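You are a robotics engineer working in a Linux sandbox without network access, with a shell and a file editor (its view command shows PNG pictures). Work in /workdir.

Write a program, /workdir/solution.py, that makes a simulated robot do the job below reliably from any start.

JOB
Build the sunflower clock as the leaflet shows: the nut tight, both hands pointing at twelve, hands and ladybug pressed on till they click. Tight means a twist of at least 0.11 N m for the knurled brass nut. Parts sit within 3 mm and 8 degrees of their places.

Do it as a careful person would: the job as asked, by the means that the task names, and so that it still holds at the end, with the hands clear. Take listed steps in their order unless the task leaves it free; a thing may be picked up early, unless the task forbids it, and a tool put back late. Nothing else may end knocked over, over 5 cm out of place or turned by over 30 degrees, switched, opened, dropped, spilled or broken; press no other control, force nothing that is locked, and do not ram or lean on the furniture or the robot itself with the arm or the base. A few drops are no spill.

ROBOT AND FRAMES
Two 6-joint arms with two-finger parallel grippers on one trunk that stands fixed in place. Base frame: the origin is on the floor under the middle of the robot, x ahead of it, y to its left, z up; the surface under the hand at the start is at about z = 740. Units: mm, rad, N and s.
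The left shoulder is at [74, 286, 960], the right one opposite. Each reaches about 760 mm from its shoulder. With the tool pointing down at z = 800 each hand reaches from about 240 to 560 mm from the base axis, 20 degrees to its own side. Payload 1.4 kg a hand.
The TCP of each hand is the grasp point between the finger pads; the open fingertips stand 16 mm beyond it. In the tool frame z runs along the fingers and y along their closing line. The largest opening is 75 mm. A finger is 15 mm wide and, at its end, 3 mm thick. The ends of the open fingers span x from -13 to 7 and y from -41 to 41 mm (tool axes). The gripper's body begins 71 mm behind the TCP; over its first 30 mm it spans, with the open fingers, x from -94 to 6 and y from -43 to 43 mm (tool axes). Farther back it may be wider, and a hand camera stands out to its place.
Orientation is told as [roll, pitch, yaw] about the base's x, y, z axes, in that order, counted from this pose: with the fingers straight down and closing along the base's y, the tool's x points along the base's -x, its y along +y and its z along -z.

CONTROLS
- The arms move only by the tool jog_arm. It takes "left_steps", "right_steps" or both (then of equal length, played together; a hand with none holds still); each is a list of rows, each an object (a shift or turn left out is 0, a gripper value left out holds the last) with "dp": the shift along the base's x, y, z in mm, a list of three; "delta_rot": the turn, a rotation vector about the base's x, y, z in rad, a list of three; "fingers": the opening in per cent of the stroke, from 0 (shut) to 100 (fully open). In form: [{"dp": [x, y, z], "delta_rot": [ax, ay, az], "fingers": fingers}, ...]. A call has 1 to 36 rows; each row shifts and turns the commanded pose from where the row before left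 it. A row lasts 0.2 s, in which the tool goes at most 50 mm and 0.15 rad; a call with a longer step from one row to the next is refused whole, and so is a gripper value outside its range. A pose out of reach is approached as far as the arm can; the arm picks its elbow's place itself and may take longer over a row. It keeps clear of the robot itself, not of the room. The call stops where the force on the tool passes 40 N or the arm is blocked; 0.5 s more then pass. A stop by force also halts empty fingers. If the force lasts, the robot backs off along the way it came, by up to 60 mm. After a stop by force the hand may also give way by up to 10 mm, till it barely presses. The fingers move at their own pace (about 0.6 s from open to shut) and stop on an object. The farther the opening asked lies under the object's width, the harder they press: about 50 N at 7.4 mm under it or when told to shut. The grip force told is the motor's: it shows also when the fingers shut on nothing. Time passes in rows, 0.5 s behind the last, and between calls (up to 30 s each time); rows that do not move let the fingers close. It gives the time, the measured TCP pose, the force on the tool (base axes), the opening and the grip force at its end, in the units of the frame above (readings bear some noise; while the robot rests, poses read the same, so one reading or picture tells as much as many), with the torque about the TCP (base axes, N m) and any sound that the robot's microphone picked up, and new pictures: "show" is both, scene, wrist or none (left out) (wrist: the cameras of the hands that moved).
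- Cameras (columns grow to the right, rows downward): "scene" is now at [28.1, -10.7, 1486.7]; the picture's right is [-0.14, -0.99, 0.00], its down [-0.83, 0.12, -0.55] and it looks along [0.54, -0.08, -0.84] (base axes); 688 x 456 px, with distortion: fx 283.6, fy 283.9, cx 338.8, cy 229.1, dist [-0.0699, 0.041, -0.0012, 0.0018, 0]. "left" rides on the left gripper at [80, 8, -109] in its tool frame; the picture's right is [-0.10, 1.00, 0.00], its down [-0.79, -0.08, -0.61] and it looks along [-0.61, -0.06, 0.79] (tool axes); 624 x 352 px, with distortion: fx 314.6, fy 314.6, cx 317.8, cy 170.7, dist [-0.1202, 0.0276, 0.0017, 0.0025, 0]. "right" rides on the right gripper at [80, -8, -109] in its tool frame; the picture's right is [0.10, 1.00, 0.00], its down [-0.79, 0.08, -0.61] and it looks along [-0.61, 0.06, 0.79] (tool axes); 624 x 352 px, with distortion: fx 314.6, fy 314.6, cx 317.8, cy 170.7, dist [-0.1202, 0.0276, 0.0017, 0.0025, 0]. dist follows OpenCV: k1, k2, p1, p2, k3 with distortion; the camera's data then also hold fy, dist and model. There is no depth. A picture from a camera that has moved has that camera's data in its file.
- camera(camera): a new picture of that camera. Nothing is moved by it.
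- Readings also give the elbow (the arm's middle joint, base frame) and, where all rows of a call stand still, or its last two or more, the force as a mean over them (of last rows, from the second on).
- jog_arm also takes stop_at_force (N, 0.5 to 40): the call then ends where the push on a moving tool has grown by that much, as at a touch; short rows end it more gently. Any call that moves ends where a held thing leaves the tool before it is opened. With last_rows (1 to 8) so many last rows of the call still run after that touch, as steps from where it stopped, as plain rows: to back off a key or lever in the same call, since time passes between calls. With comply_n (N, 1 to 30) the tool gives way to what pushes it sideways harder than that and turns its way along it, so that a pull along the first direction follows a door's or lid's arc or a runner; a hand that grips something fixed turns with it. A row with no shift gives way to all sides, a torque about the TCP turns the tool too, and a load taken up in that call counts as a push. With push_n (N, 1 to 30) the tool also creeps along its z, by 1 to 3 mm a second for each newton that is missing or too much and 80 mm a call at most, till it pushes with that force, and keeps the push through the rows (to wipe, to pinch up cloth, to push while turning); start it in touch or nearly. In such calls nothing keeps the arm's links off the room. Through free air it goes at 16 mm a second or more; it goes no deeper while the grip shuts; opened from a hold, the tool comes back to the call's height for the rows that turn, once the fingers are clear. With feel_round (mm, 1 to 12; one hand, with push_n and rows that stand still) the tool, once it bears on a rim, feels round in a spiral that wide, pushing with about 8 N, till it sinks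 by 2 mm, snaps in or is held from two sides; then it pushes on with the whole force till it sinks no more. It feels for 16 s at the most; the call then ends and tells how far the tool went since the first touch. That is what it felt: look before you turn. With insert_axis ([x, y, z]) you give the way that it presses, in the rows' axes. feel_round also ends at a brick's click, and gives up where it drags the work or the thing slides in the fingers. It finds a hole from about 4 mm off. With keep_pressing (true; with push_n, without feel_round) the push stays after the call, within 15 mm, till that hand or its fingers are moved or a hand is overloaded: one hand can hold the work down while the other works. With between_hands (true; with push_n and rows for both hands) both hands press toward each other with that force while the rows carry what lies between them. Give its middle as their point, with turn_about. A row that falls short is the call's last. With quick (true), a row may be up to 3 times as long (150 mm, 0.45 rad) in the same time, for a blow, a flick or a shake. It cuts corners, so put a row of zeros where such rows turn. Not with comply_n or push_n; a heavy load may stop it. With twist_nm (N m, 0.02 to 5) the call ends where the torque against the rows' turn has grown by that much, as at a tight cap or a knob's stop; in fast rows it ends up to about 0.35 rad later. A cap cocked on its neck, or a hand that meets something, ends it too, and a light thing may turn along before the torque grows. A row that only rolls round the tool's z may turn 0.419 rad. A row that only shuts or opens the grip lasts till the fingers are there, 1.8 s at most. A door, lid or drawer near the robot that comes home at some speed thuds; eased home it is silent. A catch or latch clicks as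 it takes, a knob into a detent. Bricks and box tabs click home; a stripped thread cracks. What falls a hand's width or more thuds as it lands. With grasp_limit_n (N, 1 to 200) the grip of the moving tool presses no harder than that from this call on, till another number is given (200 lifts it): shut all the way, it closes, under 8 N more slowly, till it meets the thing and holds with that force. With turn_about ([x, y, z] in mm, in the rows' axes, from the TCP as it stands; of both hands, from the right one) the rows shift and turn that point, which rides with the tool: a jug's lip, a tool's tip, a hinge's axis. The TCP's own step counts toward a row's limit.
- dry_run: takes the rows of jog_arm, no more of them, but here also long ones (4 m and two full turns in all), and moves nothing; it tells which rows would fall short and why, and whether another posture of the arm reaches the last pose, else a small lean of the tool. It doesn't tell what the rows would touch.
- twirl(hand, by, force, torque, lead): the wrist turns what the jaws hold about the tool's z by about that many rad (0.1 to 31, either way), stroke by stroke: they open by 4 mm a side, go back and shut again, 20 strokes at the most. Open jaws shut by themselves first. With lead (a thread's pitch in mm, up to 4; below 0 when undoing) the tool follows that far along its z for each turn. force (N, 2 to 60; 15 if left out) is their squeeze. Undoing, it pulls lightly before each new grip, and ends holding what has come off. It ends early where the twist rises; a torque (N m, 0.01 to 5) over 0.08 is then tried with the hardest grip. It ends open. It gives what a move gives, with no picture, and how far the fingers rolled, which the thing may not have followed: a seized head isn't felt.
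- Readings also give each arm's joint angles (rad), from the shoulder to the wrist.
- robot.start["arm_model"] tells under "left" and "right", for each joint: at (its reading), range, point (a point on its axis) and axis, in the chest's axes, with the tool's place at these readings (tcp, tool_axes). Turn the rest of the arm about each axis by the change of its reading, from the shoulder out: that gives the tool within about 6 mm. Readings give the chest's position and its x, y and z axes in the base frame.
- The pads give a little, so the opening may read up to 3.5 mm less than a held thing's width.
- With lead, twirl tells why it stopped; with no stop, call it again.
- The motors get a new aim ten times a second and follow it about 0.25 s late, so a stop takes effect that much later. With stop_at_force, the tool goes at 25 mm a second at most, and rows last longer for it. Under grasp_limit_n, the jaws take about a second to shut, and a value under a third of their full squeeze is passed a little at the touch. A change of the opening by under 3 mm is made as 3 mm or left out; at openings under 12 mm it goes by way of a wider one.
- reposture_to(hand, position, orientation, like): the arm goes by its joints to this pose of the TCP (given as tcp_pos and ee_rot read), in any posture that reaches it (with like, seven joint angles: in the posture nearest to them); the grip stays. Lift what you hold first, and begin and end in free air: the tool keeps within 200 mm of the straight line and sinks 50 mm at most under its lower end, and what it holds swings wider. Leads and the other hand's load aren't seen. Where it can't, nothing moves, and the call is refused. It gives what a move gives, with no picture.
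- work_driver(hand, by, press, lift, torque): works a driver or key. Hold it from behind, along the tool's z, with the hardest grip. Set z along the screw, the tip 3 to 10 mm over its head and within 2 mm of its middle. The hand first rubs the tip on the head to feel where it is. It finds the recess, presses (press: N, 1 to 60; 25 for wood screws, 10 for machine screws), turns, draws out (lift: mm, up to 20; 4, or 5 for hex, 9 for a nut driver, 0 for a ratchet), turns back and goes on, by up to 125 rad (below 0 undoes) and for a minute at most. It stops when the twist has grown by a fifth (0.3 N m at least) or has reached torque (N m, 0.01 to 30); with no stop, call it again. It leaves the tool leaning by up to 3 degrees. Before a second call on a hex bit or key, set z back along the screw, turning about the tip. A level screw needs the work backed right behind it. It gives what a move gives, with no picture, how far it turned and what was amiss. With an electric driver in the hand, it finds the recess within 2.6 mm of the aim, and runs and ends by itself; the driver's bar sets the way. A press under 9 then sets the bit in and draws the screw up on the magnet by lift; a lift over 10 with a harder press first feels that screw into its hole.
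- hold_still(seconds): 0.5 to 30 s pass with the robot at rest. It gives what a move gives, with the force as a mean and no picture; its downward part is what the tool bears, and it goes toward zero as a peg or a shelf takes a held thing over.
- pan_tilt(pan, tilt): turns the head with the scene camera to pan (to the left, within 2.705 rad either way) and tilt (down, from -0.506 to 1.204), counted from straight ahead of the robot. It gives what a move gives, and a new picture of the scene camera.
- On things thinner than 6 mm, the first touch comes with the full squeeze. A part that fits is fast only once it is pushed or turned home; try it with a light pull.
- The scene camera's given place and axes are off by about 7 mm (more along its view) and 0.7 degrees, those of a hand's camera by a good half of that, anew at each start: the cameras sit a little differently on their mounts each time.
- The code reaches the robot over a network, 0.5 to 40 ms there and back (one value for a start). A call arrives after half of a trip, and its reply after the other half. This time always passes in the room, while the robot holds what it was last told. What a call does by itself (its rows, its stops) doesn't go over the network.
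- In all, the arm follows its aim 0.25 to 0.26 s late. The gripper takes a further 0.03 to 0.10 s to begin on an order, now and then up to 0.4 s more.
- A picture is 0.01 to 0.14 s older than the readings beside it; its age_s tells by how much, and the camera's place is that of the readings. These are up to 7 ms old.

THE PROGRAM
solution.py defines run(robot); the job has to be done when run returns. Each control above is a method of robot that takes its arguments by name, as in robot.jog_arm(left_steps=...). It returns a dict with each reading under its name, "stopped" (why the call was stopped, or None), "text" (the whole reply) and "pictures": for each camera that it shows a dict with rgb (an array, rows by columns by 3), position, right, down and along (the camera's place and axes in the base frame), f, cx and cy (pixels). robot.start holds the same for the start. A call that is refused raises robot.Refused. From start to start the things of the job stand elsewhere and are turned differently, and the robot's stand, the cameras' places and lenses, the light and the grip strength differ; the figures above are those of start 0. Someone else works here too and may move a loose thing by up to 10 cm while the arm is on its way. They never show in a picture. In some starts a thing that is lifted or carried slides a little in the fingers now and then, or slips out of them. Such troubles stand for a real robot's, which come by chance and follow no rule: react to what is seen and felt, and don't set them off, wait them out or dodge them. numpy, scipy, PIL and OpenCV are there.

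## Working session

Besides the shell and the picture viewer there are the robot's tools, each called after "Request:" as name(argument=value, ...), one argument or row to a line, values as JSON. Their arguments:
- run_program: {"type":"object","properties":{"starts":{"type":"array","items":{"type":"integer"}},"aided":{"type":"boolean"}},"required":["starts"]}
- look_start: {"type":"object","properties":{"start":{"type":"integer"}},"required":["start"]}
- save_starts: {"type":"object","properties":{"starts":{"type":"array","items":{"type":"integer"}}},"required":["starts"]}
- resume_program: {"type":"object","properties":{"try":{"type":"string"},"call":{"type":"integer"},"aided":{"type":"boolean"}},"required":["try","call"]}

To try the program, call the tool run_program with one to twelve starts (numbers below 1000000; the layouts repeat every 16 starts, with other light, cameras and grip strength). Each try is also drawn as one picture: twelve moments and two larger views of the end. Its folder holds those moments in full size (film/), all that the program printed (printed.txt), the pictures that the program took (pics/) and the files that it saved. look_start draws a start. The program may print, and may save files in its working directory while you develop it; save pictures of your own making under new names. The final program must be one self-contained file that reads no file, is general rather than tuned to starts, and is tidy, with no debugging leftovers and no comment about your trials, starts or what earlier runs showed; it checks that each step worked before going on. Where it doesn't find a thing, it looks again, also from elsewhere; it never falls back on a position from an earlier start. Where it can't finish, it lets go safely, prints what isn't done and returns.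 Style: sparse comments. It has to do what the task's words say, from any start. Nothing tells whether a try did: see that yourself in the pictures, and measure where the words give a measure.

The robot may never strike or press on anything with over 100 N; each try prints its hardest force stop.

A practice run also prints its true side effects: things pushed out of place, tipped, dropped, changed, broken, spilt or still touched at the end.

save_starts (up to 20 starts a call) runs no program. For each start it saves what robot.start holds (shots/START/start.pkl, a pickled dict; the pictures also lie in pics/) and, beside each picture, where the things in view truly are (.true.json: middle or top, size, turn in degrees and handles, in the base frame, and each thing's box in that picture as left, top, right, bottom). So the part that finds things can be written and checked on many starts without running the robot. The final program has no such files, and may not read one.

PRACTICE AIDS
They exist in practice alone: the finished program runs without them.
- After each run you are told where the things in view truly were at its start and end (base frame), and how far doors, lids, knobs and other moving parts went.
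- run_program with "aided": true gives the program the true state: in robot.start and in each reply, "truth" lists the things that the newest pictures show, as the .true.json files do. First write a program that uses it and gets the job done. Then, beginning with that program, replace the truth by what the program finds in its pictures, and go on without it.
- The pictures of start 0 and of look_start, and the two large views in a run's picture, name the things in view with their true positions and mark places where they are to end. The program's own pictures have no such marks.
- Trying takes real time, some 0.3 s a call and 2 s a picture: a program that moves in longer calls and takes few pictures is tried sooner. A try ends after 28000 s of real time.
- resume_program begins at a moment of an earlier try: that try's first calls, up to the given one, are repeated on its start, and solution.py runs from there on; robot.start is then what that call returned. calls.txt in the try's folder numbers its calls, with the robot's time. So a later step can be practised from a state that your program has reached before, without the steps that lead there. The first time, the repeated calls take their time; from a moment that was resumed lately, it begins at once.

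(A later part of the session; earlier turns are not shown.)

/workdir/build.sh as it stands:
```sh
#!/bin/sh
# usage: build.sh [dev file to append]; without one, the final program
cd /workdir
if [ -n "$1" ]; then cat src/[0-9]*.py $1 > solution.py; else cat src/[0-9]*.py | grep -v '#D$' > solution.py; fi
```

```bash
cd /workdir && cat src/35_find.py src/40_kin.py src/50_bench.py
```

```text
# ---------------------------------------------------------------- finding things

def overhead(view, z, box, mm):
    """The pixels of a grid on the plane z (rows along y), and which of them show it."""
    x, y = np.meshgrid(np.arange(box[0], box[1], mm), np.arange(box[2], box[3], mm))
    X = apply(inv(view.T), np.stack([x, y, np.full(x.shape, float(z))], -1))
    uv = view.pixels(X)
    known = view.within(uv) & (np.hypot(X[..., 0], X[..., 1]) < 1.7 * X[..., 2])
    if view.hand:
        known &= sample(view.masked, uv) == 0
    return uv, known


def stencil(parts, mm, yaw):
    """Weights for each colour that a group shows from above, and for a band around it; its origin is in the middle."""
    blocks = [(c, apply(T, b)) for s, T in parts for c, b in zip(s.colours, s.blocks)]
    blocks += [("hole", apply(T, rim) + UP * 0.1) for s, T in parts for rim in s.rims]
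    skirt = 0.35 * min(parts[0][0].top, 22) + mm
    n = math.ceil((max(np.linalg.norm(b[:, :2], axis=1).max() for _, b in blocks) + skirt + 8) / mm)
    names = sorted({c for c, _ in blocks})
    fine = np.zeros((6 * n + 3,) * 2, np.uint8)
    for c, b in sorted(blocks, key=lambda block: block[1][:, 2].max()):
        points = ((turned(b[:, :2], yaw) / mm + n) * 3 + 1).round().astype(np.int32)
        cv2.fillConvexPoly(fine, cv2.convexHull(points), names.index(c) + 1)
    away = cv2.distanceTransform((fine == 0).astype(np.uint8), cv2.DIST_L2, 3) * mm / 3

    def coarse(mask):
        return cv2.resize(mask.astype(np.float32), (2 * n + 1,) * 2, interpolation=cv2.INTER_AREA)

    masks = {c: coarse(fine == k + 1) for k, c in enumerate(names) if c != "hole"}
    masks = {c: m for c, m in masks.items() if m.sum() > 0.03 * (fine > 0).sum() / 9}
    area, band_ = sum(m.sum() for m in masks.values()), coarse((away > skirt) & (away < skirt + 7))
    return {c: m / area for c, m in masks.items()}, band_ / band_.sum()


def spot(view, parts, z, box, most=1, bare=True, least=0.55):
    """Rough poses of a group that lies at the height z within box, with bare table around it or not."""
    main = parts[0][0]
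    size = max(norm(T[:2, 3]) + s.radius for s, T in parts)
    mm = 4.0 if size > 70 else 2.5 if size > 30 else 1.5
    wide = np.array(box) + np.array([-1, 1, -1, 1]) * (size + 20)
    uv, known = overhead(view, z + 1.2 * main.middle[2], wide, mm)

    @functools.lru_cache(maxsize=None)
    def layer(colour):
        return np.where(known, sample(view.colour({"white": "bright"}.get(colour, colour)), uv), np.float32(0.4))

    rest = np.minimum(layer("table") if bare else 1, 1.1 - layer(main.colours[0]))
    count = 1 if main in (SHAPES["dial"], SHAPES["nut"]) else 72 if size > 150 else 24 if size > 30 else 12
    best, which = np.zeros_like(rest), np.zeros_like(rest)
    for yaw in np.arange(count) * 2 * math.pi / count:
        inside, outside = stencil(parts, mm, yaw)
        score = sum(cv2.filter2D(layer(c), -1, m) for c, m in inside.items()) * cv2.filter2D(rest, -1, outside)
        which[score > best] = yaw
        best = np.maximum(best, score)
    found = []
    while len(found) < most and best.max() > least:
        row, col = np.unravel_index(best.argmax(), best.shape)
        T = flat(wide[0] + col * mm, wide[2] + row * mm, z, which[row, col])
        cv2.circle(best, (int(col), int(row)), int(0.4 * main.radius / mm), 0, -1)
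        apart = all(norm(apply(T, main.middle) - apply(U, main.middle)) > 0.55 * main.radius for U in found)
        if apart and box[0] <= T[0, 3] <= box[1] and box[2] <= T[1, 3] <= box[3]:
            found.append(T)
    return found


def around(T, reach):
    return T[0, 3] - reach, T[0, 3] + reach, T[1, 3] - reach, T[1, 3] + reach


@functools.lru_cache(maxsize=None)
def numerals():
    image = np.zeros((640, 640), np.uint8)
    for hour in range(1, 13):
        (w, h), _ = cv2.getTextSize(str(hour), cv2.FONT_HERSHEY_SIMPLEX, 2.3, 10)
        x, y = 320 + 252 * math.sin(hour * math.pi / 6), 320 - 252 * math.cos(hour * math.pi / 6)
        cv2.putText(image, str(hour), (round(x - w / 2), round(y + h / 2 - 3)), cv2.FONT_HERSHEY_SIMPLEX, 2.3, 255, 10)
    return cv2.GaussianBlur(image.astype(np.float32), (0, 0), 3)


def dial_heading(view, T):
    """The dial's pose with x toward its twelve, and how far that reading leads the next best."""
    a, r = np.meshgrid(np.arange(360) * math.pi / 180, np.arange(52.0, 75.0))
    P = np.stack([r * np.cos(a), r * np.sin(a), np.full(a.shape, 5.0)], -1)
    uv = view.project(apply(T, P))
    known = view.within(uv) & ((sample(view.masked, uv) == 0) if view.hand else True)
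    if known.mean() < 0.3:
        return T, 0.0
    seen = sample(view.rgb[..., 2], uv)
    seen = (seen - seen[known].mean()) * known
    model = sample(numerals(), 319.5 - 4 * P[..., 1::-1])
    model -= model.mean()
    rolled = [np.roll(model, k, 1) * known for k in range(360)]
    match = np.array([(m * seen).sum() / (norm(m) * norm(seen) + 1e-9) for m in rolled])
    k = int(match.argmax())
    match = np.roll(match, -k)
    k += 0.5 * (match[-1] - match[1]) / min(match[-1] - 2 * match[0] + match[1], -1e-9)
    return T @ flat(0, 0, 0, math.radians(k)), match[0] - match[15:-15].max()


def ladybug_heading(view, T, span):
    """The ladybug's pose, turned by at most span so that its spots and its head lie where the picture shows them."""
    red = view.rgb[..., 0]
    specks = cv2.GaussianBlur(1 - red / (cv2.morphologyEx(red, cv2.MORPH_CLOSE, np.ones((7, 7))) + 0.05), (0, 0), 0.7)
    body = sample(red, view.project(apply(T, ring(circle(4), 16)))[None]).mean()
    shifts = np.array(list(itertools.product(np.arange(-2, 2.1, 0.25), repeat=2)))
    turns, scores = np.arange(-span, span, 0.015), []
    for a in turns:
        U = T @ flat(0, 0, 0, a)
        sight = unit(inv(U)[:3] @ view.T[:, 3])
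        facing = ramp(unit(SPOTS - [0, 0, 8]) @ sight, 0.0, 0.5)
        score = sample(specks, view.project(apply(U, SPOTS)) + shifts[:, None]) @ facing / facing.sum()
        head = sample(red, view.project(apply(U, [[11, 0, 7]]))[None]).item()
        head = ramp(sight[0], -0.3, 0) * (0.35 * ramp(head / body, 0.6, 0.3) - 0.15)
        scores.append((score - 0.01 * (shifts ** 2).sum(1)).max() + head - 0.04 * ramp(abs(a), 0, 0.5))
    return T @ flat(0, 0, 0, turns[np.argmax(scores)])


def find_leaflet(view):
    """The leaflet as a wedge that leans back from its foot, or None."""
    box, mm = (450, 1300, -800, 800), 4.0
    uv, known = overhead(view, TABLE, box, mm)
    for level in (1.3, 1.2, 1.1, 1.4):
        paper = known & (sample(view.s, uv) < 0.24) & (sample(view.v, uv) > level)
        paper = cv2.morphologyEx(paper.astype(np.uint8), cv2.MORPH_CLOSE, np.ones((5, 5), np.uint8))
        for contour in sorted(cv2.findContours(paper, cv2.RETR_EXTERNAL, cv2.CHAIN_APPROX_NONE)[0], key=len)[:-4:-1]:
            hull = cv2.approxPolyDP(cv2.convexHull(contour), 3, True)[:, 0] * mm + box[::2]
            for a, b in zip(hull, np.roll(hull, -1, 0)):
                mid, along = (a + b) / 2, a - b
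                if 395 < norm(along) < 445 and abs(along[0]) < 0.5 * along[1] and 500 < mid[0] < 900 and abs(mid[1]) < 400:
                    return flat(*mid, TABLE, math.atan2(-along[0], along[1]))
    return None


def find_left_edge(view):
    """The y at which the grey table gives way to the wall behind it, or None."""
    box, mm = (320, 860, 340, 780), 4.0
    uv, known = overhead(view, TABLE, box, mm)
    s, v = sample(view.s, uv), sample(view.v, uv)
    known &= (v > 0.55) & (s < 0.6)
    steps = np.where(known[6:] & known[:-6], s[6:] - s[:-6], np.nan)
    rise = np.array([np.nanmedian(row) if np.isfinite(row).sum() > 20 else 0.0 for row in steps])
    rows = np.flatnonzero(rise > 0.6 * rise.max())
    return box[2] + mm * (rows[0] + 5.5) if rise.max() > 0.08 else None


# ---------------------------------------------------------------- the arms

JOINTS = [0, 1, 3, 4, 5, 6]
STIFFNESS = np.array([80.0, 80.0, 80.0, 10.0, 10.0, 10.0])


def about(axis, a):
    c, s = math.cos(a), math.sin(a)
    return np.array([[[1, 0, 0], [0, c, -s], [0, s, c]], [[c, 0, s], [0, 1, 0], [-s, 0, c]],
                     [[c, -s, 0], [s, c, 0], [0, 0, 1]]][axis])


class Chain:
    """Kinematics in closed form: a turret, three parallel pitch joints, a yaw joint and a roll joint."""

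    def __init__(self, model, chest):
        # The left arm counts its turret, yaw and roll the other way round.
        sign, middle = np.array([1, 0, 0, 0, 1, 1]) * (model["axis"][0][2] - 1) + 1, np.eye(6)[4] * math.pi / 2
        q, *stops = (np.c_[model["at"], model["range"]][JOINTS].T - middle) * sign + middle
        self.low, self.high = np.sort(stops, axis=0)
        P, roll = np.array(model["point"])[JOINTS] + chest, unit(np.array(model["axis"][-1]))
        self.base = P[0] * [1, 1, 0]
        wrist = P[5] + roll * (roll @ (P[4] - P[5]))
        plane = (np.vstack([P[1:4], wrist]) - self.base) @ about(2, q[0])
        spots = plane[:, 2] + 1j * plane[:, 0]
        self.shoulder = spots[0]
        self.links = np.diff(spots) * np.exp(-1j * np.cumsum(q[1:4]))
        self.tool = np.eye(4)
        axes = Rotation.from_matrix(np.array(model["tool_axes"]).T).as_matrix()
        self.tool = inv(self.fk(q)) @ pose(np.array(model["tcp"]) + chest, axes)
        self.flange = inv(self.tool)

    def fk(self, q):
        w = self.shoulder + self.links @ np.exp(1j * np.cumsum(q[1:4]))
        turret = about(2, q[0])
        R = turret @ about(1, q[1] + q[2] + q[3]) @ about(0, q[4] - math.pi / 2) @ about(2, q[5])
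        return pose(self.base + turret @ [w.imag, 0, w.real], R) @ self.tool

    def ik(self, T, bend=0.25):
        """The joints for T; if the elbow would bend less than this, for T drawn in on the level."""
        W = T @ self.flange
        x, y, z = W[:3, 3] - self.base
        turret = math.atan2(y, x)
        R = about(2, -turret) @ W[:3, :3]
        pitch = math.atan2(R[0, 2], R[2, 2]) % (2 * math.pi)
        upper, fore, hand = self.links
        d = z + 1j * math.hypot(x, y) - self.shoulder - hand * cmath.exp(1j * pitch)
        span = abs(upper + fore * cmath.exp(1j * bend))
        d = complex(d.real, min(d.imag, math.sqrt(max(0.0, span ** 2 - d.real ** 2))))
        cosine = (abs(d) ** 2 - abs(upper) ** 2 - abs(fore) ** 2) / (2 * abs(upper) * abs(fore))
        elbow = math.acos(min(1.0, max(-1.0, cosine))) - cmath.phase(fore / upper)
        lift = cmath.phase(d / (upper + fore * cmath.exp(1j * elbow)))
        yaw = math.pi / 2 - math.asin(min(1.0, max(-1.0, R[1, 2])))
        return np.array([turret, lift, elbow, pitch - lift - elbow, yaw, math.atan2(R[1, 0], R[1, 1])])

    def flex(self, q, force):
        """How far the motors' aim must lead for the tool to push with this force."""
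        p = self.fk(q)[:3, 3]
        return np.array([(self.fk(q + d)[:3, 3] - p) @ force for d in np.eye(6) * 1e-3]) / STIFFNESS

    def slack(self, q):
        """How far q is from the joints' stops and from the stretched arm."""
        return min((q - self.low).min(), (self.high - q).min(), (q[2] - 0.45) / 4)


# ---------------------------------------------------------------- what lies where

BENCH = (190, 800, -740, 700)
TURNS = {"movement": ANY[::3], "orange petal": ENDS, "yellow petal": ENDS, "leaf": ENDS, "rack": ENDS}


class Thing:
    def __init__(self, kind, T, racked=False):
        self.kind, self.T, self.racked = kind, T, racked

    @property
    def shape(self):
        return SHAPES[self.kind]

    @property
    def middle(self):
        return apply(self.T, self.shape.middle)

    @property
    def perched(self):
        """Whether it lies on or against something; the dial's stand counts as table."""
        return self.T[2, 3] > TABLE + 5 + DIAL_STAND * (self.kind == "dial") or lean(self.T) > 0.1

    def floors(self):
        return (TABLE + DIAL_STAND, TABLE) if self.kind == "dial" else (TABLE,)


def stand_off(T, distance=75.0):
    return T @ pose((-0.15 * distance, 0, -distance))


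class Bench:
    """The table as far as it is known, and the moves that serve to know it."""

    def __init__(self, robot):
        self.robot = robot
        self.arms = [Arm(robot, "right"), Arm(robot, "left")]
        self.clock = self.rack = self.held = self.H = self.lost = None
        self.working, self.threaded, self.screwed = self.arms[0], False, 0.0
        self.built = [(SHAPES["back"], HERE)]
        self.open = {kind: list(seats) for kind, seats in SEATS.items()}
        self.loose, self.doubted, self.fixtures, self.ground = [], [], {}, None
        self.skew, self.failures = np.zeros(3), collections.Counter()

    def obstacles(self, without=None):
        things = [(s, self.clock @ T) for s, T in self.built] if self.clock is not None else []
        things += [(SHAPES["rack"], self.rack)] if self.rack is not None else []
        return things + list(self.fixtures.items()) + [(t.shape, t.T) for t in self.loose if t is not without]

    def travel(self, arm, T, opening=None, show=False):
        """To the pose T, as low as clears everything."""
        for other in self.arms:
            if other is not arm:
                self.park(other)
        self.working = arm
        self.cross(arm, T, opening, show)

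    def cross(self, arm, T, opening=None, show=False):
        points = arm.points(max(arm.width, opening or 0))
        if self.held and arm is self.working:
            points = np.vstack([points, apply(self.H, self.held.shape.points[::3])])
        A, things = arm.T, self.obstacles(self.held)

        def clear(q):
            U = arm.chain.fk(q)
            P = apply(U, points)
            return P[:, 2].min() > TABLE + 18 and arm.slack(U, arm.width) > -1 and gap(P, things) > 11

        for z in np.r_[np.arange(min(A[2, 3], T[2, 3]), 900, 10), 900]:
            a, b = raised(A, max(0, z - A[2, 3])), raised(T, max(0, z - T[2, 3]))
            over = [arm.toward(a)] + arm.arc(a, b)
            if all(clear(p + (q - p) * s) for p, q in zip(over, over[1:]) for s in (0, 0.33, 0.67)):
                break
        rise = arm.straight(A, a, 30)
        if rise and opening is not None:
            arm.follow(rise)
            rise = []
        arm.glide(rise + over[1:] + arm.straight(b, T, 30), opening=opening, show=show)

    def park(self, arm):
        if not arm.parked:
            turn = -1.25 if arm.side == "right" else math.asin(min(0.85, (arm.wall - 150 - arm.chain.base[1]) / 240))
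            self.cross(arm, stance(arm.chain.base + [240 * math.cos(turn), 240 * math.sin(turn), 960], min(turn, 0.3)))
            arm.parked = True

    def on_rack(self):
        return [(SHAPES["rack"], HERE)] + [(t.shape, ON_RACK[t.kind]) for t in self.loose if t.racked]

    def set_rack(self, T):
        self.rack = T
        for thing in self.loose:
            if thing.racked:
                thing.T = T @ ON_RACK[thing.kind]

    def is_built(self, kind, T):
        middle = apply(inv(self.clock) @ T, SHAPES[kind].middle)
        return any(s is SHAPES[kind] and norm((apply(U, s.middle) - middle)[:2]) < 25 for s, U in self.built)

    def missing(self, kind):
        at_hand = [t.kind for t in self.loose + [self.held] if t] + ["nut"] * self.threaded
        return max(0, len(self.open[kind]) - at_hand.count(kind))

    def is_new(self, thing):
        others = [t for t in self.loose if t.kind == thing.kind or not (t.perched or thing.perched)]
        return not self.is_built(thing.kind, thing.T) and all(norm(t.middle - thing.middle) > 20 for t in others)

    def survey(self):
        """Finds the clock and the loose parts from above, with the arms out of the way."""
        for arm in self.arms:
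            self.park(arm)
        if self.ground is None:
            self.loose = [Thing(kind, HERE, True) for kind in ON_RACK]
            edge = find_left_edge(View(self.robot.pan_tilt(pan=0.45, tilt=1.05)["pictures"]["scene"]))
            log("edge", edge)  #D
            if edge is not None:
                left = self.arms[1]
                left.wall, left.parked = edge + 55, False
                self.park(left)
        self.loose = [t for t in self.loose if t.kind in ON_RACK or t.perched]
        clock = rack = None
        for pan, tilt, least in ((0, 1.05, 0.65), (-0.45, 1.05, 0.58), (0.45, 1.05, 0.58), (0, 0.85, 0.45)):
            view = View(self.robot.pan_tilt(pan=pan, tilt=tilt)["pictures"]["scene"])
            view.T[:3, 3] += self.skew
            for T in spot(view, self.built, TABLE, BENCH, least=0.45):
                if self.clock is not None and norm((self.clock - T)[:2, 3]) < 15:
                    view.T[:2, 3] += (self.clock - T)[:2, 3]
                    T = self.clock if abs(heading(inv(T) @ self.clock)) < 0.1 else levelled(T, TABLE)
                self.clock = clock = T if clock is None else clock
            if clock is None:
                continue
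            for T in spot(view, self.on_rack(), TABLE, BENCH, least=least) if rack is None else ():
                rack = T
                self.set_rack(T)
            if LEAFLET not in self.fixtures and (foot := find_leaflet(view)) is not None:
                self.fixtures[LEAFLET] = foot
            for kind in filter(self.missing, SEATS):
                z = TABLE + DIAL_STAND * (kind == "dial")
                for T in spot(view, [(SHAPES[kind], HERE)], z, BENCH, len(self.open[kind]) + 2, least=0.6):
                    thing = Thing(kind, T)
                    doubts = sum(t.kind == kind and norm(t.middle - thing.middle) < 20 for t in self.doubted)
                    free = gap(apply(raised(T, 6), thing.shape.points), self.obstacles()[:1]) > 0
                    if self.missing(kind) and self.is_new(thing) and free and doubts < 2:
                        self.loose.append(thing)
            if self.rack is not None and LEAFLET in self.fixtures and not any(map(self.missing, SEATS)):
                break
        if clock is None or self.rack is None:
            raise Trouble("the %s is not to be seen" % ("clock's back" if clock is None else "rack"))
        if self.ground is None:
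            self.ground = np.vstack([apply(T, s.corners)[:, :2] for s, T in self.obstacles() if s is not LEAFLET])
            self.arms[1].wall = max(self.arms[1].wall, self.ground[:, 1].max() + 125)
            self.fixtures.update({STAND: levelled(t.T, TABLE) for t in self.loose if t.kind == "dial"})
        log("survey", [(k, self.missing(k)) for k in SEATS if self.missing(k)], [(t.kind[:3], t.T[:2, 3].round()) for t in self.loose])  #D

    def eyeing(self, arm, target, yaw, pitch, distance):
        """The tool's pose that has target in the clear part of its picture."""
        T = stance((0, 0, 0), arm.bearing(target) + yaw, pitch)
        T[:3, 3] = target - T[:3, :3] @ (np.array([-0.49, 0, 0.87]) * distance + arm.mount[:3, 3])
        return T

    def vantage(self, arm, site, yaws):
        """A pose that looks at the site as steeply as the arm can, from the first of these sides that serves; or None."""
        poses = (self.eyeing(arm, site, yaw, pitch, distance)
                 for pitch, distance in ((0.25, 240), (0, 260), (-0.3, 280), (-0.6, 340), (-0.85, 420)) for yaw in yaws)
        return next((T for T in poses if arm.slack(T, 75) > 0.02 and T[2, 3] > 835), None)

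    def explain(self, arm, seen, start, doubt, split):
        """The arm's errors and the clock's poses that best explain the views, if it was moved before the view split."""
        sigma = np.r_[0.012, 0.005, 0.018, 0.05, 0.05, 0.05, 2, 2, 2, doubt, 60, 60, 0.3]

        def unpack(x):
            before = levelled(start, TABLE) @ flat(x[9], x[10], 0, x[11])
            return x[:6], arm.likely_shift(x[:6]) + x[6:9], before, before @ flat(x[12], x[13], 0, x[14])

        def misfit(x):
            offset, shift, *clocks = unpack(x)
            each = [untwist(inv(clocks[n >= split]) @ pose(shift - arm.shift) @ arm.chain.fk(q + offset) @ T)
                    for n, (q, T) in enumerate(seen)]
            return np.r_[(np.array(each) / [1.5, 1.5, 0.8, 0.004, 0.004, 0.004]).ravel(), x / sigma]

        best = least_squares(misfit, np.zeros(15), x_scale=sigma)
        return 2 * best.cost + 25 * (split < len(seen)), unpack(best.x)

    def calibrate(self, arm):
        """Learns how far the arm is off its readings, from several views of the clock."""
        first = not any(a.calibrated for a in self.arms)
        start, seen, doubt = self.clock, [], (10, 10, 0.1) if first else (2, 2, 0.01)
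        yaws, pitches = (0, 0.45, -0.45, 0.7, -0.7, 0.9, -0.9), (0.1, -0.2, -0.4, -0.55, -0.7)
        grid = list(itertools.product(yaws, pitches, range(255, 450, 45)))
        for wish in ((0.9 * SIDE[arm.side], -0.2, 255), (0, -0.55, 255), (0, 0.1, 255), (-0.9 * SIDE[arm.side], -0.2, 255)):
            grid.sort(key=lambda view: norm(np.subtract(view, wish) / [1, 0.8, 250]))
            poses = ((view, self.eyeing(arm, levelled(self.clock, TABLE)[:3, 3], *view)) for view in grid)
            chosen, T = next(((view, T) for view, T in poses if arm.slack(T, 75) > 0.02 and T[2, 3] > 835), (None, None))
            if T is None:
                break
            grid = [view for view in grid if view[:2] != chosen[:2]]
            self.travel(arm, T, show=True)
            view = arm.view()
            found = self.clock_in(view, [20, 20, 20, 0.1, 0.1, 0.1], (30, 20, 14, 10, 8, 5, 3, 2, 2))
            if found is not None:
                seen.append((arm.joints - arm.offset, arm.mount @ inv(view.T) @ found))
                options = [self.explain(arm, seen, start, doubt, split) for split in range(len(seen) + 1)]
                cost, (offset, shift, before, self.clock) = min(options, key=lambda option: option[0])
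                arm.correct(offset, shift)
                log(" cal", np.array([c for c, _ in options]), offset * 1e3, shift, (before - start)[:2, 3], (self.clock - before)[:2, 3])  #D
        if len(seen) < 2 or cost > 150:
            arm.correct(np.zeros(6), np.zeros(3))
            raise Trouble("the %s hand's camera doesn't find the clock" % arm.side)
        arm.calibrated = True
        if first:
            self.skew = (before - start)[:3, 3] * [1, 1, 0]
            for T in [t.T for t in self.loose] + list(self.fixtures.values()) + [self.rack]:
                T[:3, 3] += self.skew

    def clock_in(self, view, sigma, reaches, others=()):
        found = refine(view, self.built, self.clock, sigma, others, reaches)
        moved = inv(self.clock) @ found.T
        if not found.good(0.5, 40) or norm(moved[:2, 3]) > 20 or abs(heading(moved)) > 0.25:
            for T in spot(view, self.built, TABLE, around(self.clock, 130), least=0.4):
                for U in (flat(*T[:3, 3], heading(self.clock)), T):
                    again = refine(view, self.built, U, np.maximum(sigma, [8, 8, 3, 0, 0, 0.1]), others, (20, 14, 8, 5, 3, 2, 2))
                    found = again if again.share > found.share + 0.02 else found
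        log("   clock %.2f %d" % (found.share, found.count), untwist(inv(self.clock) @ found.T) * DEG)  #D
        if self.held and self.held.kind == "dial" and not found.good(0.3, 30) and found.total < 70:
            return self.clock
        return found.T if found.good(0.3, 30) else None

    def pin_down(self, view, thing, T, turns=(0,), reaches=(10, 7, 5, 3, 2, 2), sigma=None, pivot=HERE, shape=None):
        """The best fit of a thing near the pose T; sigma is the doubt about a pivot on the thing."""
        mid, others = pose(thing.shape.middle), [(s, U) for s, U in self.obstacles(thing) if norm((U - T)[:2, 3]) < 220]
        if sigma is None:
            firm = thing.kind in SNAPS or thing.kind == "nut"
            askew = lean(T) > 0.06 or thing.kind == "dial" and T[2, 3] < TABLE + 18
            sigma = [4, 4, 3, 0.1, 0.1, 0.15] if askew else [6, 6, 0.3 if firm else 2, 0.01, 0.01, 0.2]
        parts = [(shape or thing.shape, inv(pivot))]
        fits = [refine(view, parts, T @ mid @ flat(0, 0, 0, a) @ inv(mid) @ pivot, sigma, others, reaches) for a in turns]
        found = max(fits, key=lambda f: f.share + 0.03 * (f is fits[0]))
        found.T = found.T @ inv(pivot)
        if thing.kind == "dial":
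            found.T, lead = dial_heading(view, found.T)
            found.share *= lead > 0.04
            log("   dial lead %.2f" % lead)  #D
        elif thing.kind == "ladybug" and found.count:
            found.T = ladybug_heading(view, found.T, 0.45 if thing is self.held else math.pi)
        log("   %s %s %d" % (thing.kind, " ".join("%.2f" % f.share for f in fits), found.count), untwist(inv(T) @ found.T) * DEG)  #D
        return found

    def rescan_rack(self, view):
        mid = pose(SHAPES["rack"].middle)
        for T in spot(view, self.on_rack(), TABLE, around(self.rack, 130), least=0.4):
            fits = [refine(view, self.on_rack(), T @ mid @ flat(0, 0, 0, a) @ inv(mid), [6, 6, 2, 0.01, 0.01, 0.2],
                           reaches=(14, 10, 7, 5, 3, 2, 2)) for a in ENDS]
            found = max(fits, key=lambda f: f.share)
            log("   rack %.2f %.2f z %.1f" % (fits[0].share, fits[1].share, found.T[2, 3]), untwist(inv(self.rack) @ found.T) * DEG)  #D
            if found.good(0.4, 60):
                self.set_rack(found.T)

    def rescan(self, view, target):
        """Brings the target and the things near it up to date."""
        if target.racked:
            self.rescan_rack(view)
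        box, guesses = around(pose(target.middle), 115), [target.T]
        for kind in SEATS:
            mine = [t for t in self.loose if t.kind == kind and not t.perched and norm(t.middle - target.middle) < 200]
            for z in mine[0].floors() if mine and (kind != "dial" or target in mine) else ():
                poses = spot(view, [(SHAPES[kind], HERE)], z, box, len(mine) + 1, least=0.35 if kind == "dial" else 0.55)
                poses = [T for T in poses if not self.is_built(kind, T)]
                cost = np.array([[norm(apply(T, t.shape.middle) - t.middle) for T in poses] for t in mine])
                for i, j in zip(*linear_sum_assignment(np.sqrt(cost))):
                    if mine[i] is target and cost[i, j] < 150:
                        guesses.append(poses[j])
                    elif cost[i, j] < 25:
                        found = self.pin_down(view, mine[i], poses[j], TURNS.get(kind, (0,)))
                        mine[i].T = found.T if found.good(0.45, 12) else mine[i].T
        turns, seen = TURNS.get(target.kind, (0,)), Fit(None)
        for T in guesses + [None]:
            if seen.share < 0.8 and (T is not None or seen.count):
                found = self.pin_down(view, target, seen.T if T is None else T, turns)
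                seen = found if found.good(seen.share + 0.02, 12) else seen
        if not seen.good(0.45, 12):
            self.lose(target, "the %s isn't where it was")
        target.T = seen.T

    def lose(self, thing, why):
        self.loose = [t for t in self.loose if t is not thing]
        self.doubted.append(thing)
        self.lost = thing.middle
        raise Trouble(why % thing.kind)
```

```bash
cd /workdir && cat src/60_plan.py; cat dev/h.py
```

```text
# ---------------------------------------------------------------- choosing a way

PITCHES = (0.0, -0.2, -0.35, -0.5, -0.63, -0.75, -0.85, -0.92, -0.98, 0.13, 0.19, 0.25)
DETOUR = 0.6
ELBOW_ROOM = Shape([("", rod(180, 0, 1))], step=100)


@functools.lru_cache(maxsize=None)
def hold(kind, pitch, yaw):
    """The tool's pose in the frame of the part that it takes."""
    x, z, _ = HOLDS[kind][yaw]
    R = stance((0, 0, 0), yaw, pitch)[:3, :3]
    anchor = 4 if pitch < 0 else -3.5 if kind == "ladybug" else -2 * (pitch > 0)
    z += 3 * abs(math.sin(pitch)) + max(0.0, 40 * (-pitch - 0.92)) * (z < 5)
    return pose(np.array([x, 0, z]) - R @ [anchor, 0, TIP], R)


def foremost(scores):
    """The better ways of each arm."""
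    ranked = [sorted((w for w in scores if w[0].side == side), key=scores.get, reverse=True) for side in SIDE]
    return [way for ways in ranked for n, way in enumerate(ways[:24]) if n < 4 or scores[way] > scores[ways[0]] - 0.35]


def beyond(P, points):
    """How far points of the plane lie outside the hull of others."""
    walls = ConvexHull(points[:, :2]).equations
    return (P[..., :2] @ walls[:, :2].T + walls[:, 2]).max(-1)


def apart(P, things):
    return np.min([np.full(P.shape[:-1], 99.0)] + [beyond(P, apply(T, b)) for s, T in things for b in s.blocks], axis=0)


def covered(shape, T, things):
    """Whether a part can't be lifted without one of the things."""
    P = apply(T, shape.points[::3])
    return gap(np.vstack([P + UP * h for h in (14, 22)]), [(s, U) for s, U in things if s in KINDS]) < -0.5


def between(A, B, n):
    """Level poses from A to B, A left out."""
    turn = wrap(heading(B) - heading(A))
    return [flat(*(A + (B - A) * s)[:3, 3], heading(A) + turn * s) for s in np.arange(1, n + 1) / n]


class Planner(Bench):
    """A way is (arm, pitch, yaw): the tool's lean about its closing line, and its heading on the part."""

    def rate(self, kind, T, way, things, lift=50, push=2.0):
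        """How well a way serves for the part at the pose T; None if it doesn't."""
        arm, pitch, yaw = way
        U, width = T @ hold(kind, pitch, yaw), HOLDS[kind][yaw][2]
        slack = arm.slack(U, width + 16, push)
        if slack > 0.012:
            slack = min(slack, arm.slack(raised(U, lift)), arm.slack(stand_off(U), width + 16))
        if slack <= 0.012:
            return None
        points = arm.points(width + 8)
        if apply(U, points[-18:])[:, 2].min() < TABLE + 2.5:
            return None
        room = min(gap(apply(V, points), things) for V in (U, stand_off(U, 20)))
        if room < 0.5:
            return None
        awkward = 0.1 * (width > 60) + 0.2 * self.failures[kind, way]
        if kind in SNAPS:
            awkward += abs(math.sin(yaw)) * (0.1 if yaw in ALONG else 0.8)
            awkward += 0.5 * (push > 10 and arm.slack(pose((-7, 0, -3)) @ U, width, push) < 0)
        return 6 * min(slack - 0.07, 0) + 0.04 * min(room - 5, 0) - 0.5 * pitch ** 2 - 0.1 * abs(pitch) - awkward

    def ways(self, kind):
        return list(itertools.product(self.arms, PITCHES, HOLDS[kind]))

    def takes(self, thing, T, ways=None):
        things = [(s, U) for s, U in self.obstacles(thing) if norm((U - T)[:2, 3]) < s.radius + 200]
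        if covered(thing.shape, T, things):
            return {}
        rated = ((way, self.rate(thing.kind, T, way, things)) for way in ways or self.ways(thing.kind))
        return {way: score for way, score in rated if score is not None}

    def puts(self, kind, seat, clock, things):
        if kind == "nut":
            spans = {(arm, pitch): np.ptp(self.stroke(arm, pitch, clock)) for arm in self.arms for pitch in PITCHES}
            return {way: 0.15 * min(spans[way[:2]] - 2.5, 0) - 2 * way[1] ** 2 for way in self.ways(kind) if spans[way[:2]] > 0.5}
        lift, push = LEDGES[kind][0] - seat[2, 3] + 25, PRESSES[-1] if kind in SNAPS else 7
        firm = [way for way in self.ways(kind) if kind not in SNAPS or way[2] in ALONG]
        rated = ((way, self.rate(kind, clock @ seat, way, things, lift, push)) for way in firm)
        hiding = 4.0 if kind == "dial" else 1.5
        return {way: score - hiding * way[1] ** 2 - max(0, way[1]) for way, score in rated if score is not None}

    def stroke(self, arm, pitch, clock):
        """The widest span of headings through which the arm can turn the nut."""
        seat, G = levelled(clock, TABLE) @ SEATS["nut"][0], hold("nut", pitch, 0)
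        yaws = arm.bearing(seat[:3, 3]) + np.arange(-2.2, 2.21, 0.1)
        free = [all(arm.slack(flat(*seat[:3, 3], a) @ raised(G, h)) > 0.035 for h in (0, 35)) for a in yaws]
        spans = [[a for a, _ in group] for ok, group in itertools.groupby(zip(yaws, free), lambda pair: pair[1]) if ok]
        widest = max(spans, key=len, default=[0])
        return widest[0], widest[-1]

    def finished(self, clock):
        return [(s, clock @ T) for s, T in self.built + [(SHAPES[k], T) for k in BRINKS for T in self.open[k]]]

    def places(self, thing, shunned=()):
        """Points of the table that have room for the thing's middle, the nearest to the clock first."""
        x, y = np.meshgrid(np.arange(250, 620, 20.0), np.arange(-560, 500, 20.0))
        P, size = np.c_[x.ravel(), y.ravel()], thing.shape.bound
        taken = self.obstacles(thing) + self.finished(self.clock) + list(shunned)
        room = np.minimum(apart(P, taken) - 8, -beyond(P, self.ground))
        order = np.argsort(np.hypot(*(P - [380, self.clock[1, 3]]).T) - 4 * np.minimum(room, size + 22))
        return [P[k] for k in order if room[k] > size + 4]

    def relay(self, thing, takes, puts, shunned=()):
        """The score of a way and a pose on the table to bring the thing to, from where one of the puts can take it."""
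        options, ideal = [], 1.3 * max(takes.values()) + max(puts.values())
        for n, place in enumerate(self.places(thing, shunned)[:150]):
            if len({k for *_, k in options}) > 5 and max(options, key=lambda option: option[0])[0] > ideal - 0.01 * n:
                break
            for yaw in ANY:
                T = flat(*place, TABLE, yaw) @ pose(-thing.shape.middle * [1, 1, 0])
                there = self.takes(thing, T, foremost(takes))
                onward = self.takes(thing, T, foremost(puts)) if there else None
                if onward:
                    way = max(there, key=lambda w: there[w] + takes[w])
                    score = 0.3 * there[way] + takes[way] + max(onward[w] + puts[w] for w in onward) - 0.002 * n
                    options.append((score, way, T, n))
        return max(options, key=lambda option: option[0], default=(-9, None, None, 0))[:3]

    def plan(self, kind):
        """The next move for this kind: the thing, a seat, a way to take it, and a pose on the table if it goes by one."""
        things, seats = [t for t in self.loose if t.kind == kind], self.open[kind]
        if not things:
            raise Trouble("no %s is to be seen" % kind)
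        takes = [self.takes(t, t.T) for t in things]
        puts = [self.puts(kind, s, self.clock, self.obstacles()) for s in seats]
        direct = [[max(((a[w] + b[w], w) for w in a if w in b), key=lambda pair: pair[0], default=(-9, None))
                   for b in puts] for a in takes]
        relayed = np.add.outer(*([max(a.values(), default=-3) for a in rated] for rated in (takes, puts))) - DETOUR
        worth = np.maximum(relayed, [[score for score, _ in row] for row in direct])

        def urge(pair):
            i, j = pair
            way = direct[i][j][1] if worth[i, j] > relayed[i, j] else max(takes[i], key=takes[i].get, default=None)
            return worth[i, j] + (way is not None and 0.6 * (not way[0].parked))

        i, j = max(zip(*linear_sum_assignment(-worth)), key=urge)
        score, way = direct[i][j]
        if takes[i] and puts[j] and score < relayed[i, j]:
            other, carry, T = self.relay(things[i], takes[i], puts[j])
            if other - DETOUR > score:
                return things[i], seats[j], carry, T
        return things[i], seats[j], way, None

    def strain(self, clock):
        """How far beyond easy reach the open seats would lie."""
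        total = 0.0
        for kind, seats in self.open.items():
            arms = self.arms
            if kind in ON_RACK:
                arms = [min(arms, key=lambda arm: norm(self.rack[:3, 3] - arm.chain.base))]
            for seat in seats:
                p = apply(clock @ seat, SHAPES[kind].middle * (kind not in ON_RACK))
                reach = min(norm((p - arm.chain.base)[:2]) for arm in arms)
                total += (max(0, reach - (440 if kind in ON_RACK else 490), 3 * (285 - p[0])) / 50) ** 2
        return total

    def shut_out(self, thing, by):
        """The ways to take a thing that there would be without these obstacles."""
        rest = [(s, T) for s, T in self.obstacles(thing) if not any(s is other and np.array_equal(T, U) for other, U in by)]
        ways = [] if covered(thing.shape, thing.T, rest) else self.ways(thing.kind)
        return [way for way in ways if self.rate(thing.kind, thing.T, way, rest) is not None]

    def frees(self, thing, ways, things):
        free = any(self.rate(thing.kind, thing.T, way, things) is not None for way in ways)
        return free and not covered(thing.shape, thing.T, things)

    def aside(self, things, shunned):
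        """One of these loose things, a way to take it and a pose to bring it to, clear of the shunned; or None."""
        for thing in things:
            if takes := self.takes(thing, thing.T):
                _, way, T = self.relay(thing, takes, takes, shunned)
                if way:
                    return thing, way, T
        return None

    def clearing(self, blocked):
        """The move aside of a loose thing that is in the way to the blocked one; or None."""
        near = [t for t in self.loose if t is not blocked and not t.racked and norm(t.middle - blocked.middle) < 200]
        hindering = [[t for t in near if not self.frees(blocked, [way], [(t.shape, t.T)])]
                     for way in self.shut_out(blocked, [(t.shape, t.T) for t in near])]
        return self.aside(min(hindering, key=len, default=[]), [(ELBOW_ROOM, pose(blocked.middle))])

    def better_place(self, blocked=None):
        """A way to take the clock by its movement, a pose to slide it to and the loose things in its path; or None.

        There its open seats are nearer, or it is out of the way to the blocked thing."""
        ways = self.shut_out(blocked, self.obstacles()[:len(self.built)]) if blocked else None
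        clock, seat = levelled(self.clock, TABLE), SEATS["movement"][0]
        mine = [(s, T) for s, T in self.built if s is not SHAPES["movement"]]
        others = self.obstacles()[len(self.built):]
        light = [t for t in self.loose if t.kind != "dial" and not t.racked and self.takes(t, t.T)]
        fixed = [(s, T) for s, T in others if not any(T is t.T for t in light)]
        now, then = (np.vstack([apply(T, s.points[s.points[:, 2] < 0.1][::3]) for s, T in parts])
                     for parts in (mine, self.finished(HERE)))
        goals = [flat(*(clock[:3, 3] + [x, y, 0]), heading(clock) + a)
                 for x in range(-140, 61, 20) for y in range(-120, 121, 20) for a in (0, 0.4, -0.4, 0.9, -0.9, 1.5, -1.5)]
        costs = [self.strain(T) + norm((T - clock)[:2, 3]) / 100 + abs(wrap(heading(T) - heading(clock))) for T in goals]
        here = self.puts("movement", seat, clock, [(s, clock @ T) for s, T in mine] + others)
        most, best = self.strain(clock) + 8 if ways else 0.7 * self.strain(clock) - 0.5, None
        for k in np.argsort(costs):
            if costs[k] >= most or beyond(apply(goals[k], now), self.ground).max() > 3:
                continue
            if ways and not self.frees(blocked, ways, [(s, goals[k] @ T) for s, T in self.built]):
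                continue
            path = between(clock, goals[k], 6)
            swept = np.vstack([apply(T, now) for T in path] + [apply(goals[k], then)])
            hit = [t for t in light if apart(swept, [(t.shape, t.T)]).min() < 10]
            if costs[k] + 1.5 * len(hit) < most and apart(swept, fixed).min() > min(10, apart(apply(clock, now), fixed).min()):
                for way in sorted(here, key=here.get, reverse=True):
                    if all(self.rate("movement", T @ seat, way, others) is not None for T in path[1::2]):
                        most, best = costs[k] + 1.5 * len(hit), (way, goals[k], hit)
                        break
        return best


import sys,time,pickle,os;sys.path.insert(0,'/workdir/dev');import rec
np.set_printoptions(precision=1,suppress=True,linewidth=200)
DEG=np.array([1,1,1,57.3,57.3,57.3]);REC=None
def log(*a):
    if REC is not None: print('[%d]'%REC.n,*a,file=REC.txt,flush=True)
    elif os.environ.get('V'): print(*a)
def truth(reply):
    out=[]
    for t in reply.get('truth',[]):
        n=t['name'];c=t['centre'];y=math.radians(t['yaw'])
        k=[k for k in ('back','movement','orange petal','yellow petal','leaf','dial') if k in n][0]
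        if k=='back': T=flat(c[0],c[1],740,y+math.pi/2)@flat(48.5,0,0)
        elif k in('movement','dial'): T=flat(c[0],c[1],740+24*(k=='dial'),y+math.pi/2)
        else: T=flat(c[0],c[1],740,y)@flat(-24 if k=='leaf' else -21.5,0,0)
        out.append((k,T))
    return out
NAMED={**SHAPES,'nuttop':NUT_TOP,'stand':STAND,'leaflet':LEAFLET}
class Pk(pickle.Pickler):
    def persistent_id(s,o):
        if isinstance(o,Shape): return ('shape',[k for k,v in NAMED.items() if v is o][0])
        if isinstance(o,rec.Rec): return ('robot',)
        if isinstance(o,type) and o.__name__ in('Job','Hands','Planner','Arm','Chain','Thing'): return ('class',o.__name__)
        if isinstance(o,dict) and 'pictures' in o: return ('reply',)
class Un(pickle.Unpickler):
    def persistent_load(s,p): return NAMED[p[1]] if p[0]=='shape' else REC if p[0]=='robot' else globals()[p[1]] if p[0]=='class' else None
class Halt(Exception): pass
LIMIT=int(open('/workdir/dev/limit.txt').read()) if os.path.exists('/workdir/dev/limit.txt') else 99999
def snapshot(job):
    if REC is None: return
    if REC.n>LIMIT: raise Halt()
    import io;b=io.BytesIO();Pk(b).dump(job);REC.note('job',b.getvalue())
def upgrade(a):
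    a.__dict__.setdefault('shift',np.zeros(3));a.__dict__.setdefault('clicked',False)
    if hasattr(a,'centre'):
        a.aim=a.chain.fk(a.chain.ik(a.aim)-a.centre);a.wear=np.ones(6);del a.centre,a.friction
def restore(folder,n):
    import io;return Un(io.BytesIO([o for k,t,name,kw,o in rec.load(folder) if name=='note' and k==n][-1])).load()
if 'run' in globals():
  _run=run
  def run(robot):
    global REC
    REC=rec.Rec(robot);REC.txt=open('log.txt','w');t0=time.time()
    try:
        if os.path.exists('/workdir/dev/resume.txt') and robot.start['t']>0:
            folder,n=open('/workdir/dev/resume.txt').read().split();job=restore(folder,int(n));REC.n=int(n);job.__dict__.setdefault('failures',collections.Counter());job.__dict__.setdefault('screwed',0.0);job.__dict__.setdefault('regripped',False);exec(open('/workdir/dev/tweak.py').read())
            for a in job.arms:
                a.reply=robot.start
                upgrade(a)
            try: job.work()
            except Trouble as e: print('Not done',e)
            job.stand_down()
        else: _run(REC)
    except Halt: print('halted')
    finally: print('real %.0f s, %d calls'%(time.time()-t0,REC.n))
```

```bash
cd /workdir && cp -r src old/src_049 && ./build.sh && python dev/lint.py; python -c "import ast;ast.parse(open('solution.py').read());print('ok')"; grep -nE 'log\(|DEG|snapshot|open\(|#D|truth|import (os|sys|pickle|time)' solution.py; grep -n '#' solution.py; awk '{ if (length($0)>130) print FILENAME": "FNR": "length($0) }' solution.py; wc -l solution.py; python - <<'E'
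import importlib.util,time
t=time.time();s=importlib.util.spec_from_file_location('s','/workdir/solution.py');m=importlib.util.module_from_spec(s);s.loader.exec_module(m);print('import %.1f s'%(time.time()-t))
E
```

```text
unused global run
undefined set()
long []
ok
139:    "dark": lambda h, s, v: ramp(np.log(v + 0.03), -0.2, -1.75),
20:# ---------------------------------------------------------------- geometry
116:# ---------------------------------------------------------------- pictures
126:# Membership in a colour class by hue, saturation and value (the table's value is 1).
143:# A channel that is clipped was brighter still; the bright things here are warm in colour.
332:    # Judged across the part's own colour, its shading doesn't shift the edge.
408:# ---------------------------------------------------------------- the gripper
412:# Sections of a finger: z, rear x, front x, inner y, outer y.
440:# ---------------------------------------------------------------- the kit
441:# Each part's origin is on its underside, under its hole; x points to twelve or to its tip.
518:# On the dial the nut's side mirrors the brown, and only its top shows.
530:# The leaflet's steps: each kind with its seats on the back.
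550:# Heights at which a part that is off its mark comes to stand on its way down.
557:# Small bright parts look this much nearer to the hand's camera than they are.
580:# Petals and leaves droop over the board's edge, this far from their holes.
584:# ---------------------------------------------------------------- finding things
730:# ---------------------------------------------------------------- the arms
746:        # The left arm counts its turret, yaw and roll the other way round.
1004:# ---------------------------------------------------------------- what lies where
1286:# ---------------------------------------------------------------- choosing a way
1509:# ---------------------------------------------------------------- handling parts
1913:# ---------------------------------------------------------------- the job
1961:        # The clock can be slid by its movement, till the dial covers that.
2129 solution.py
import 0.8 s
```

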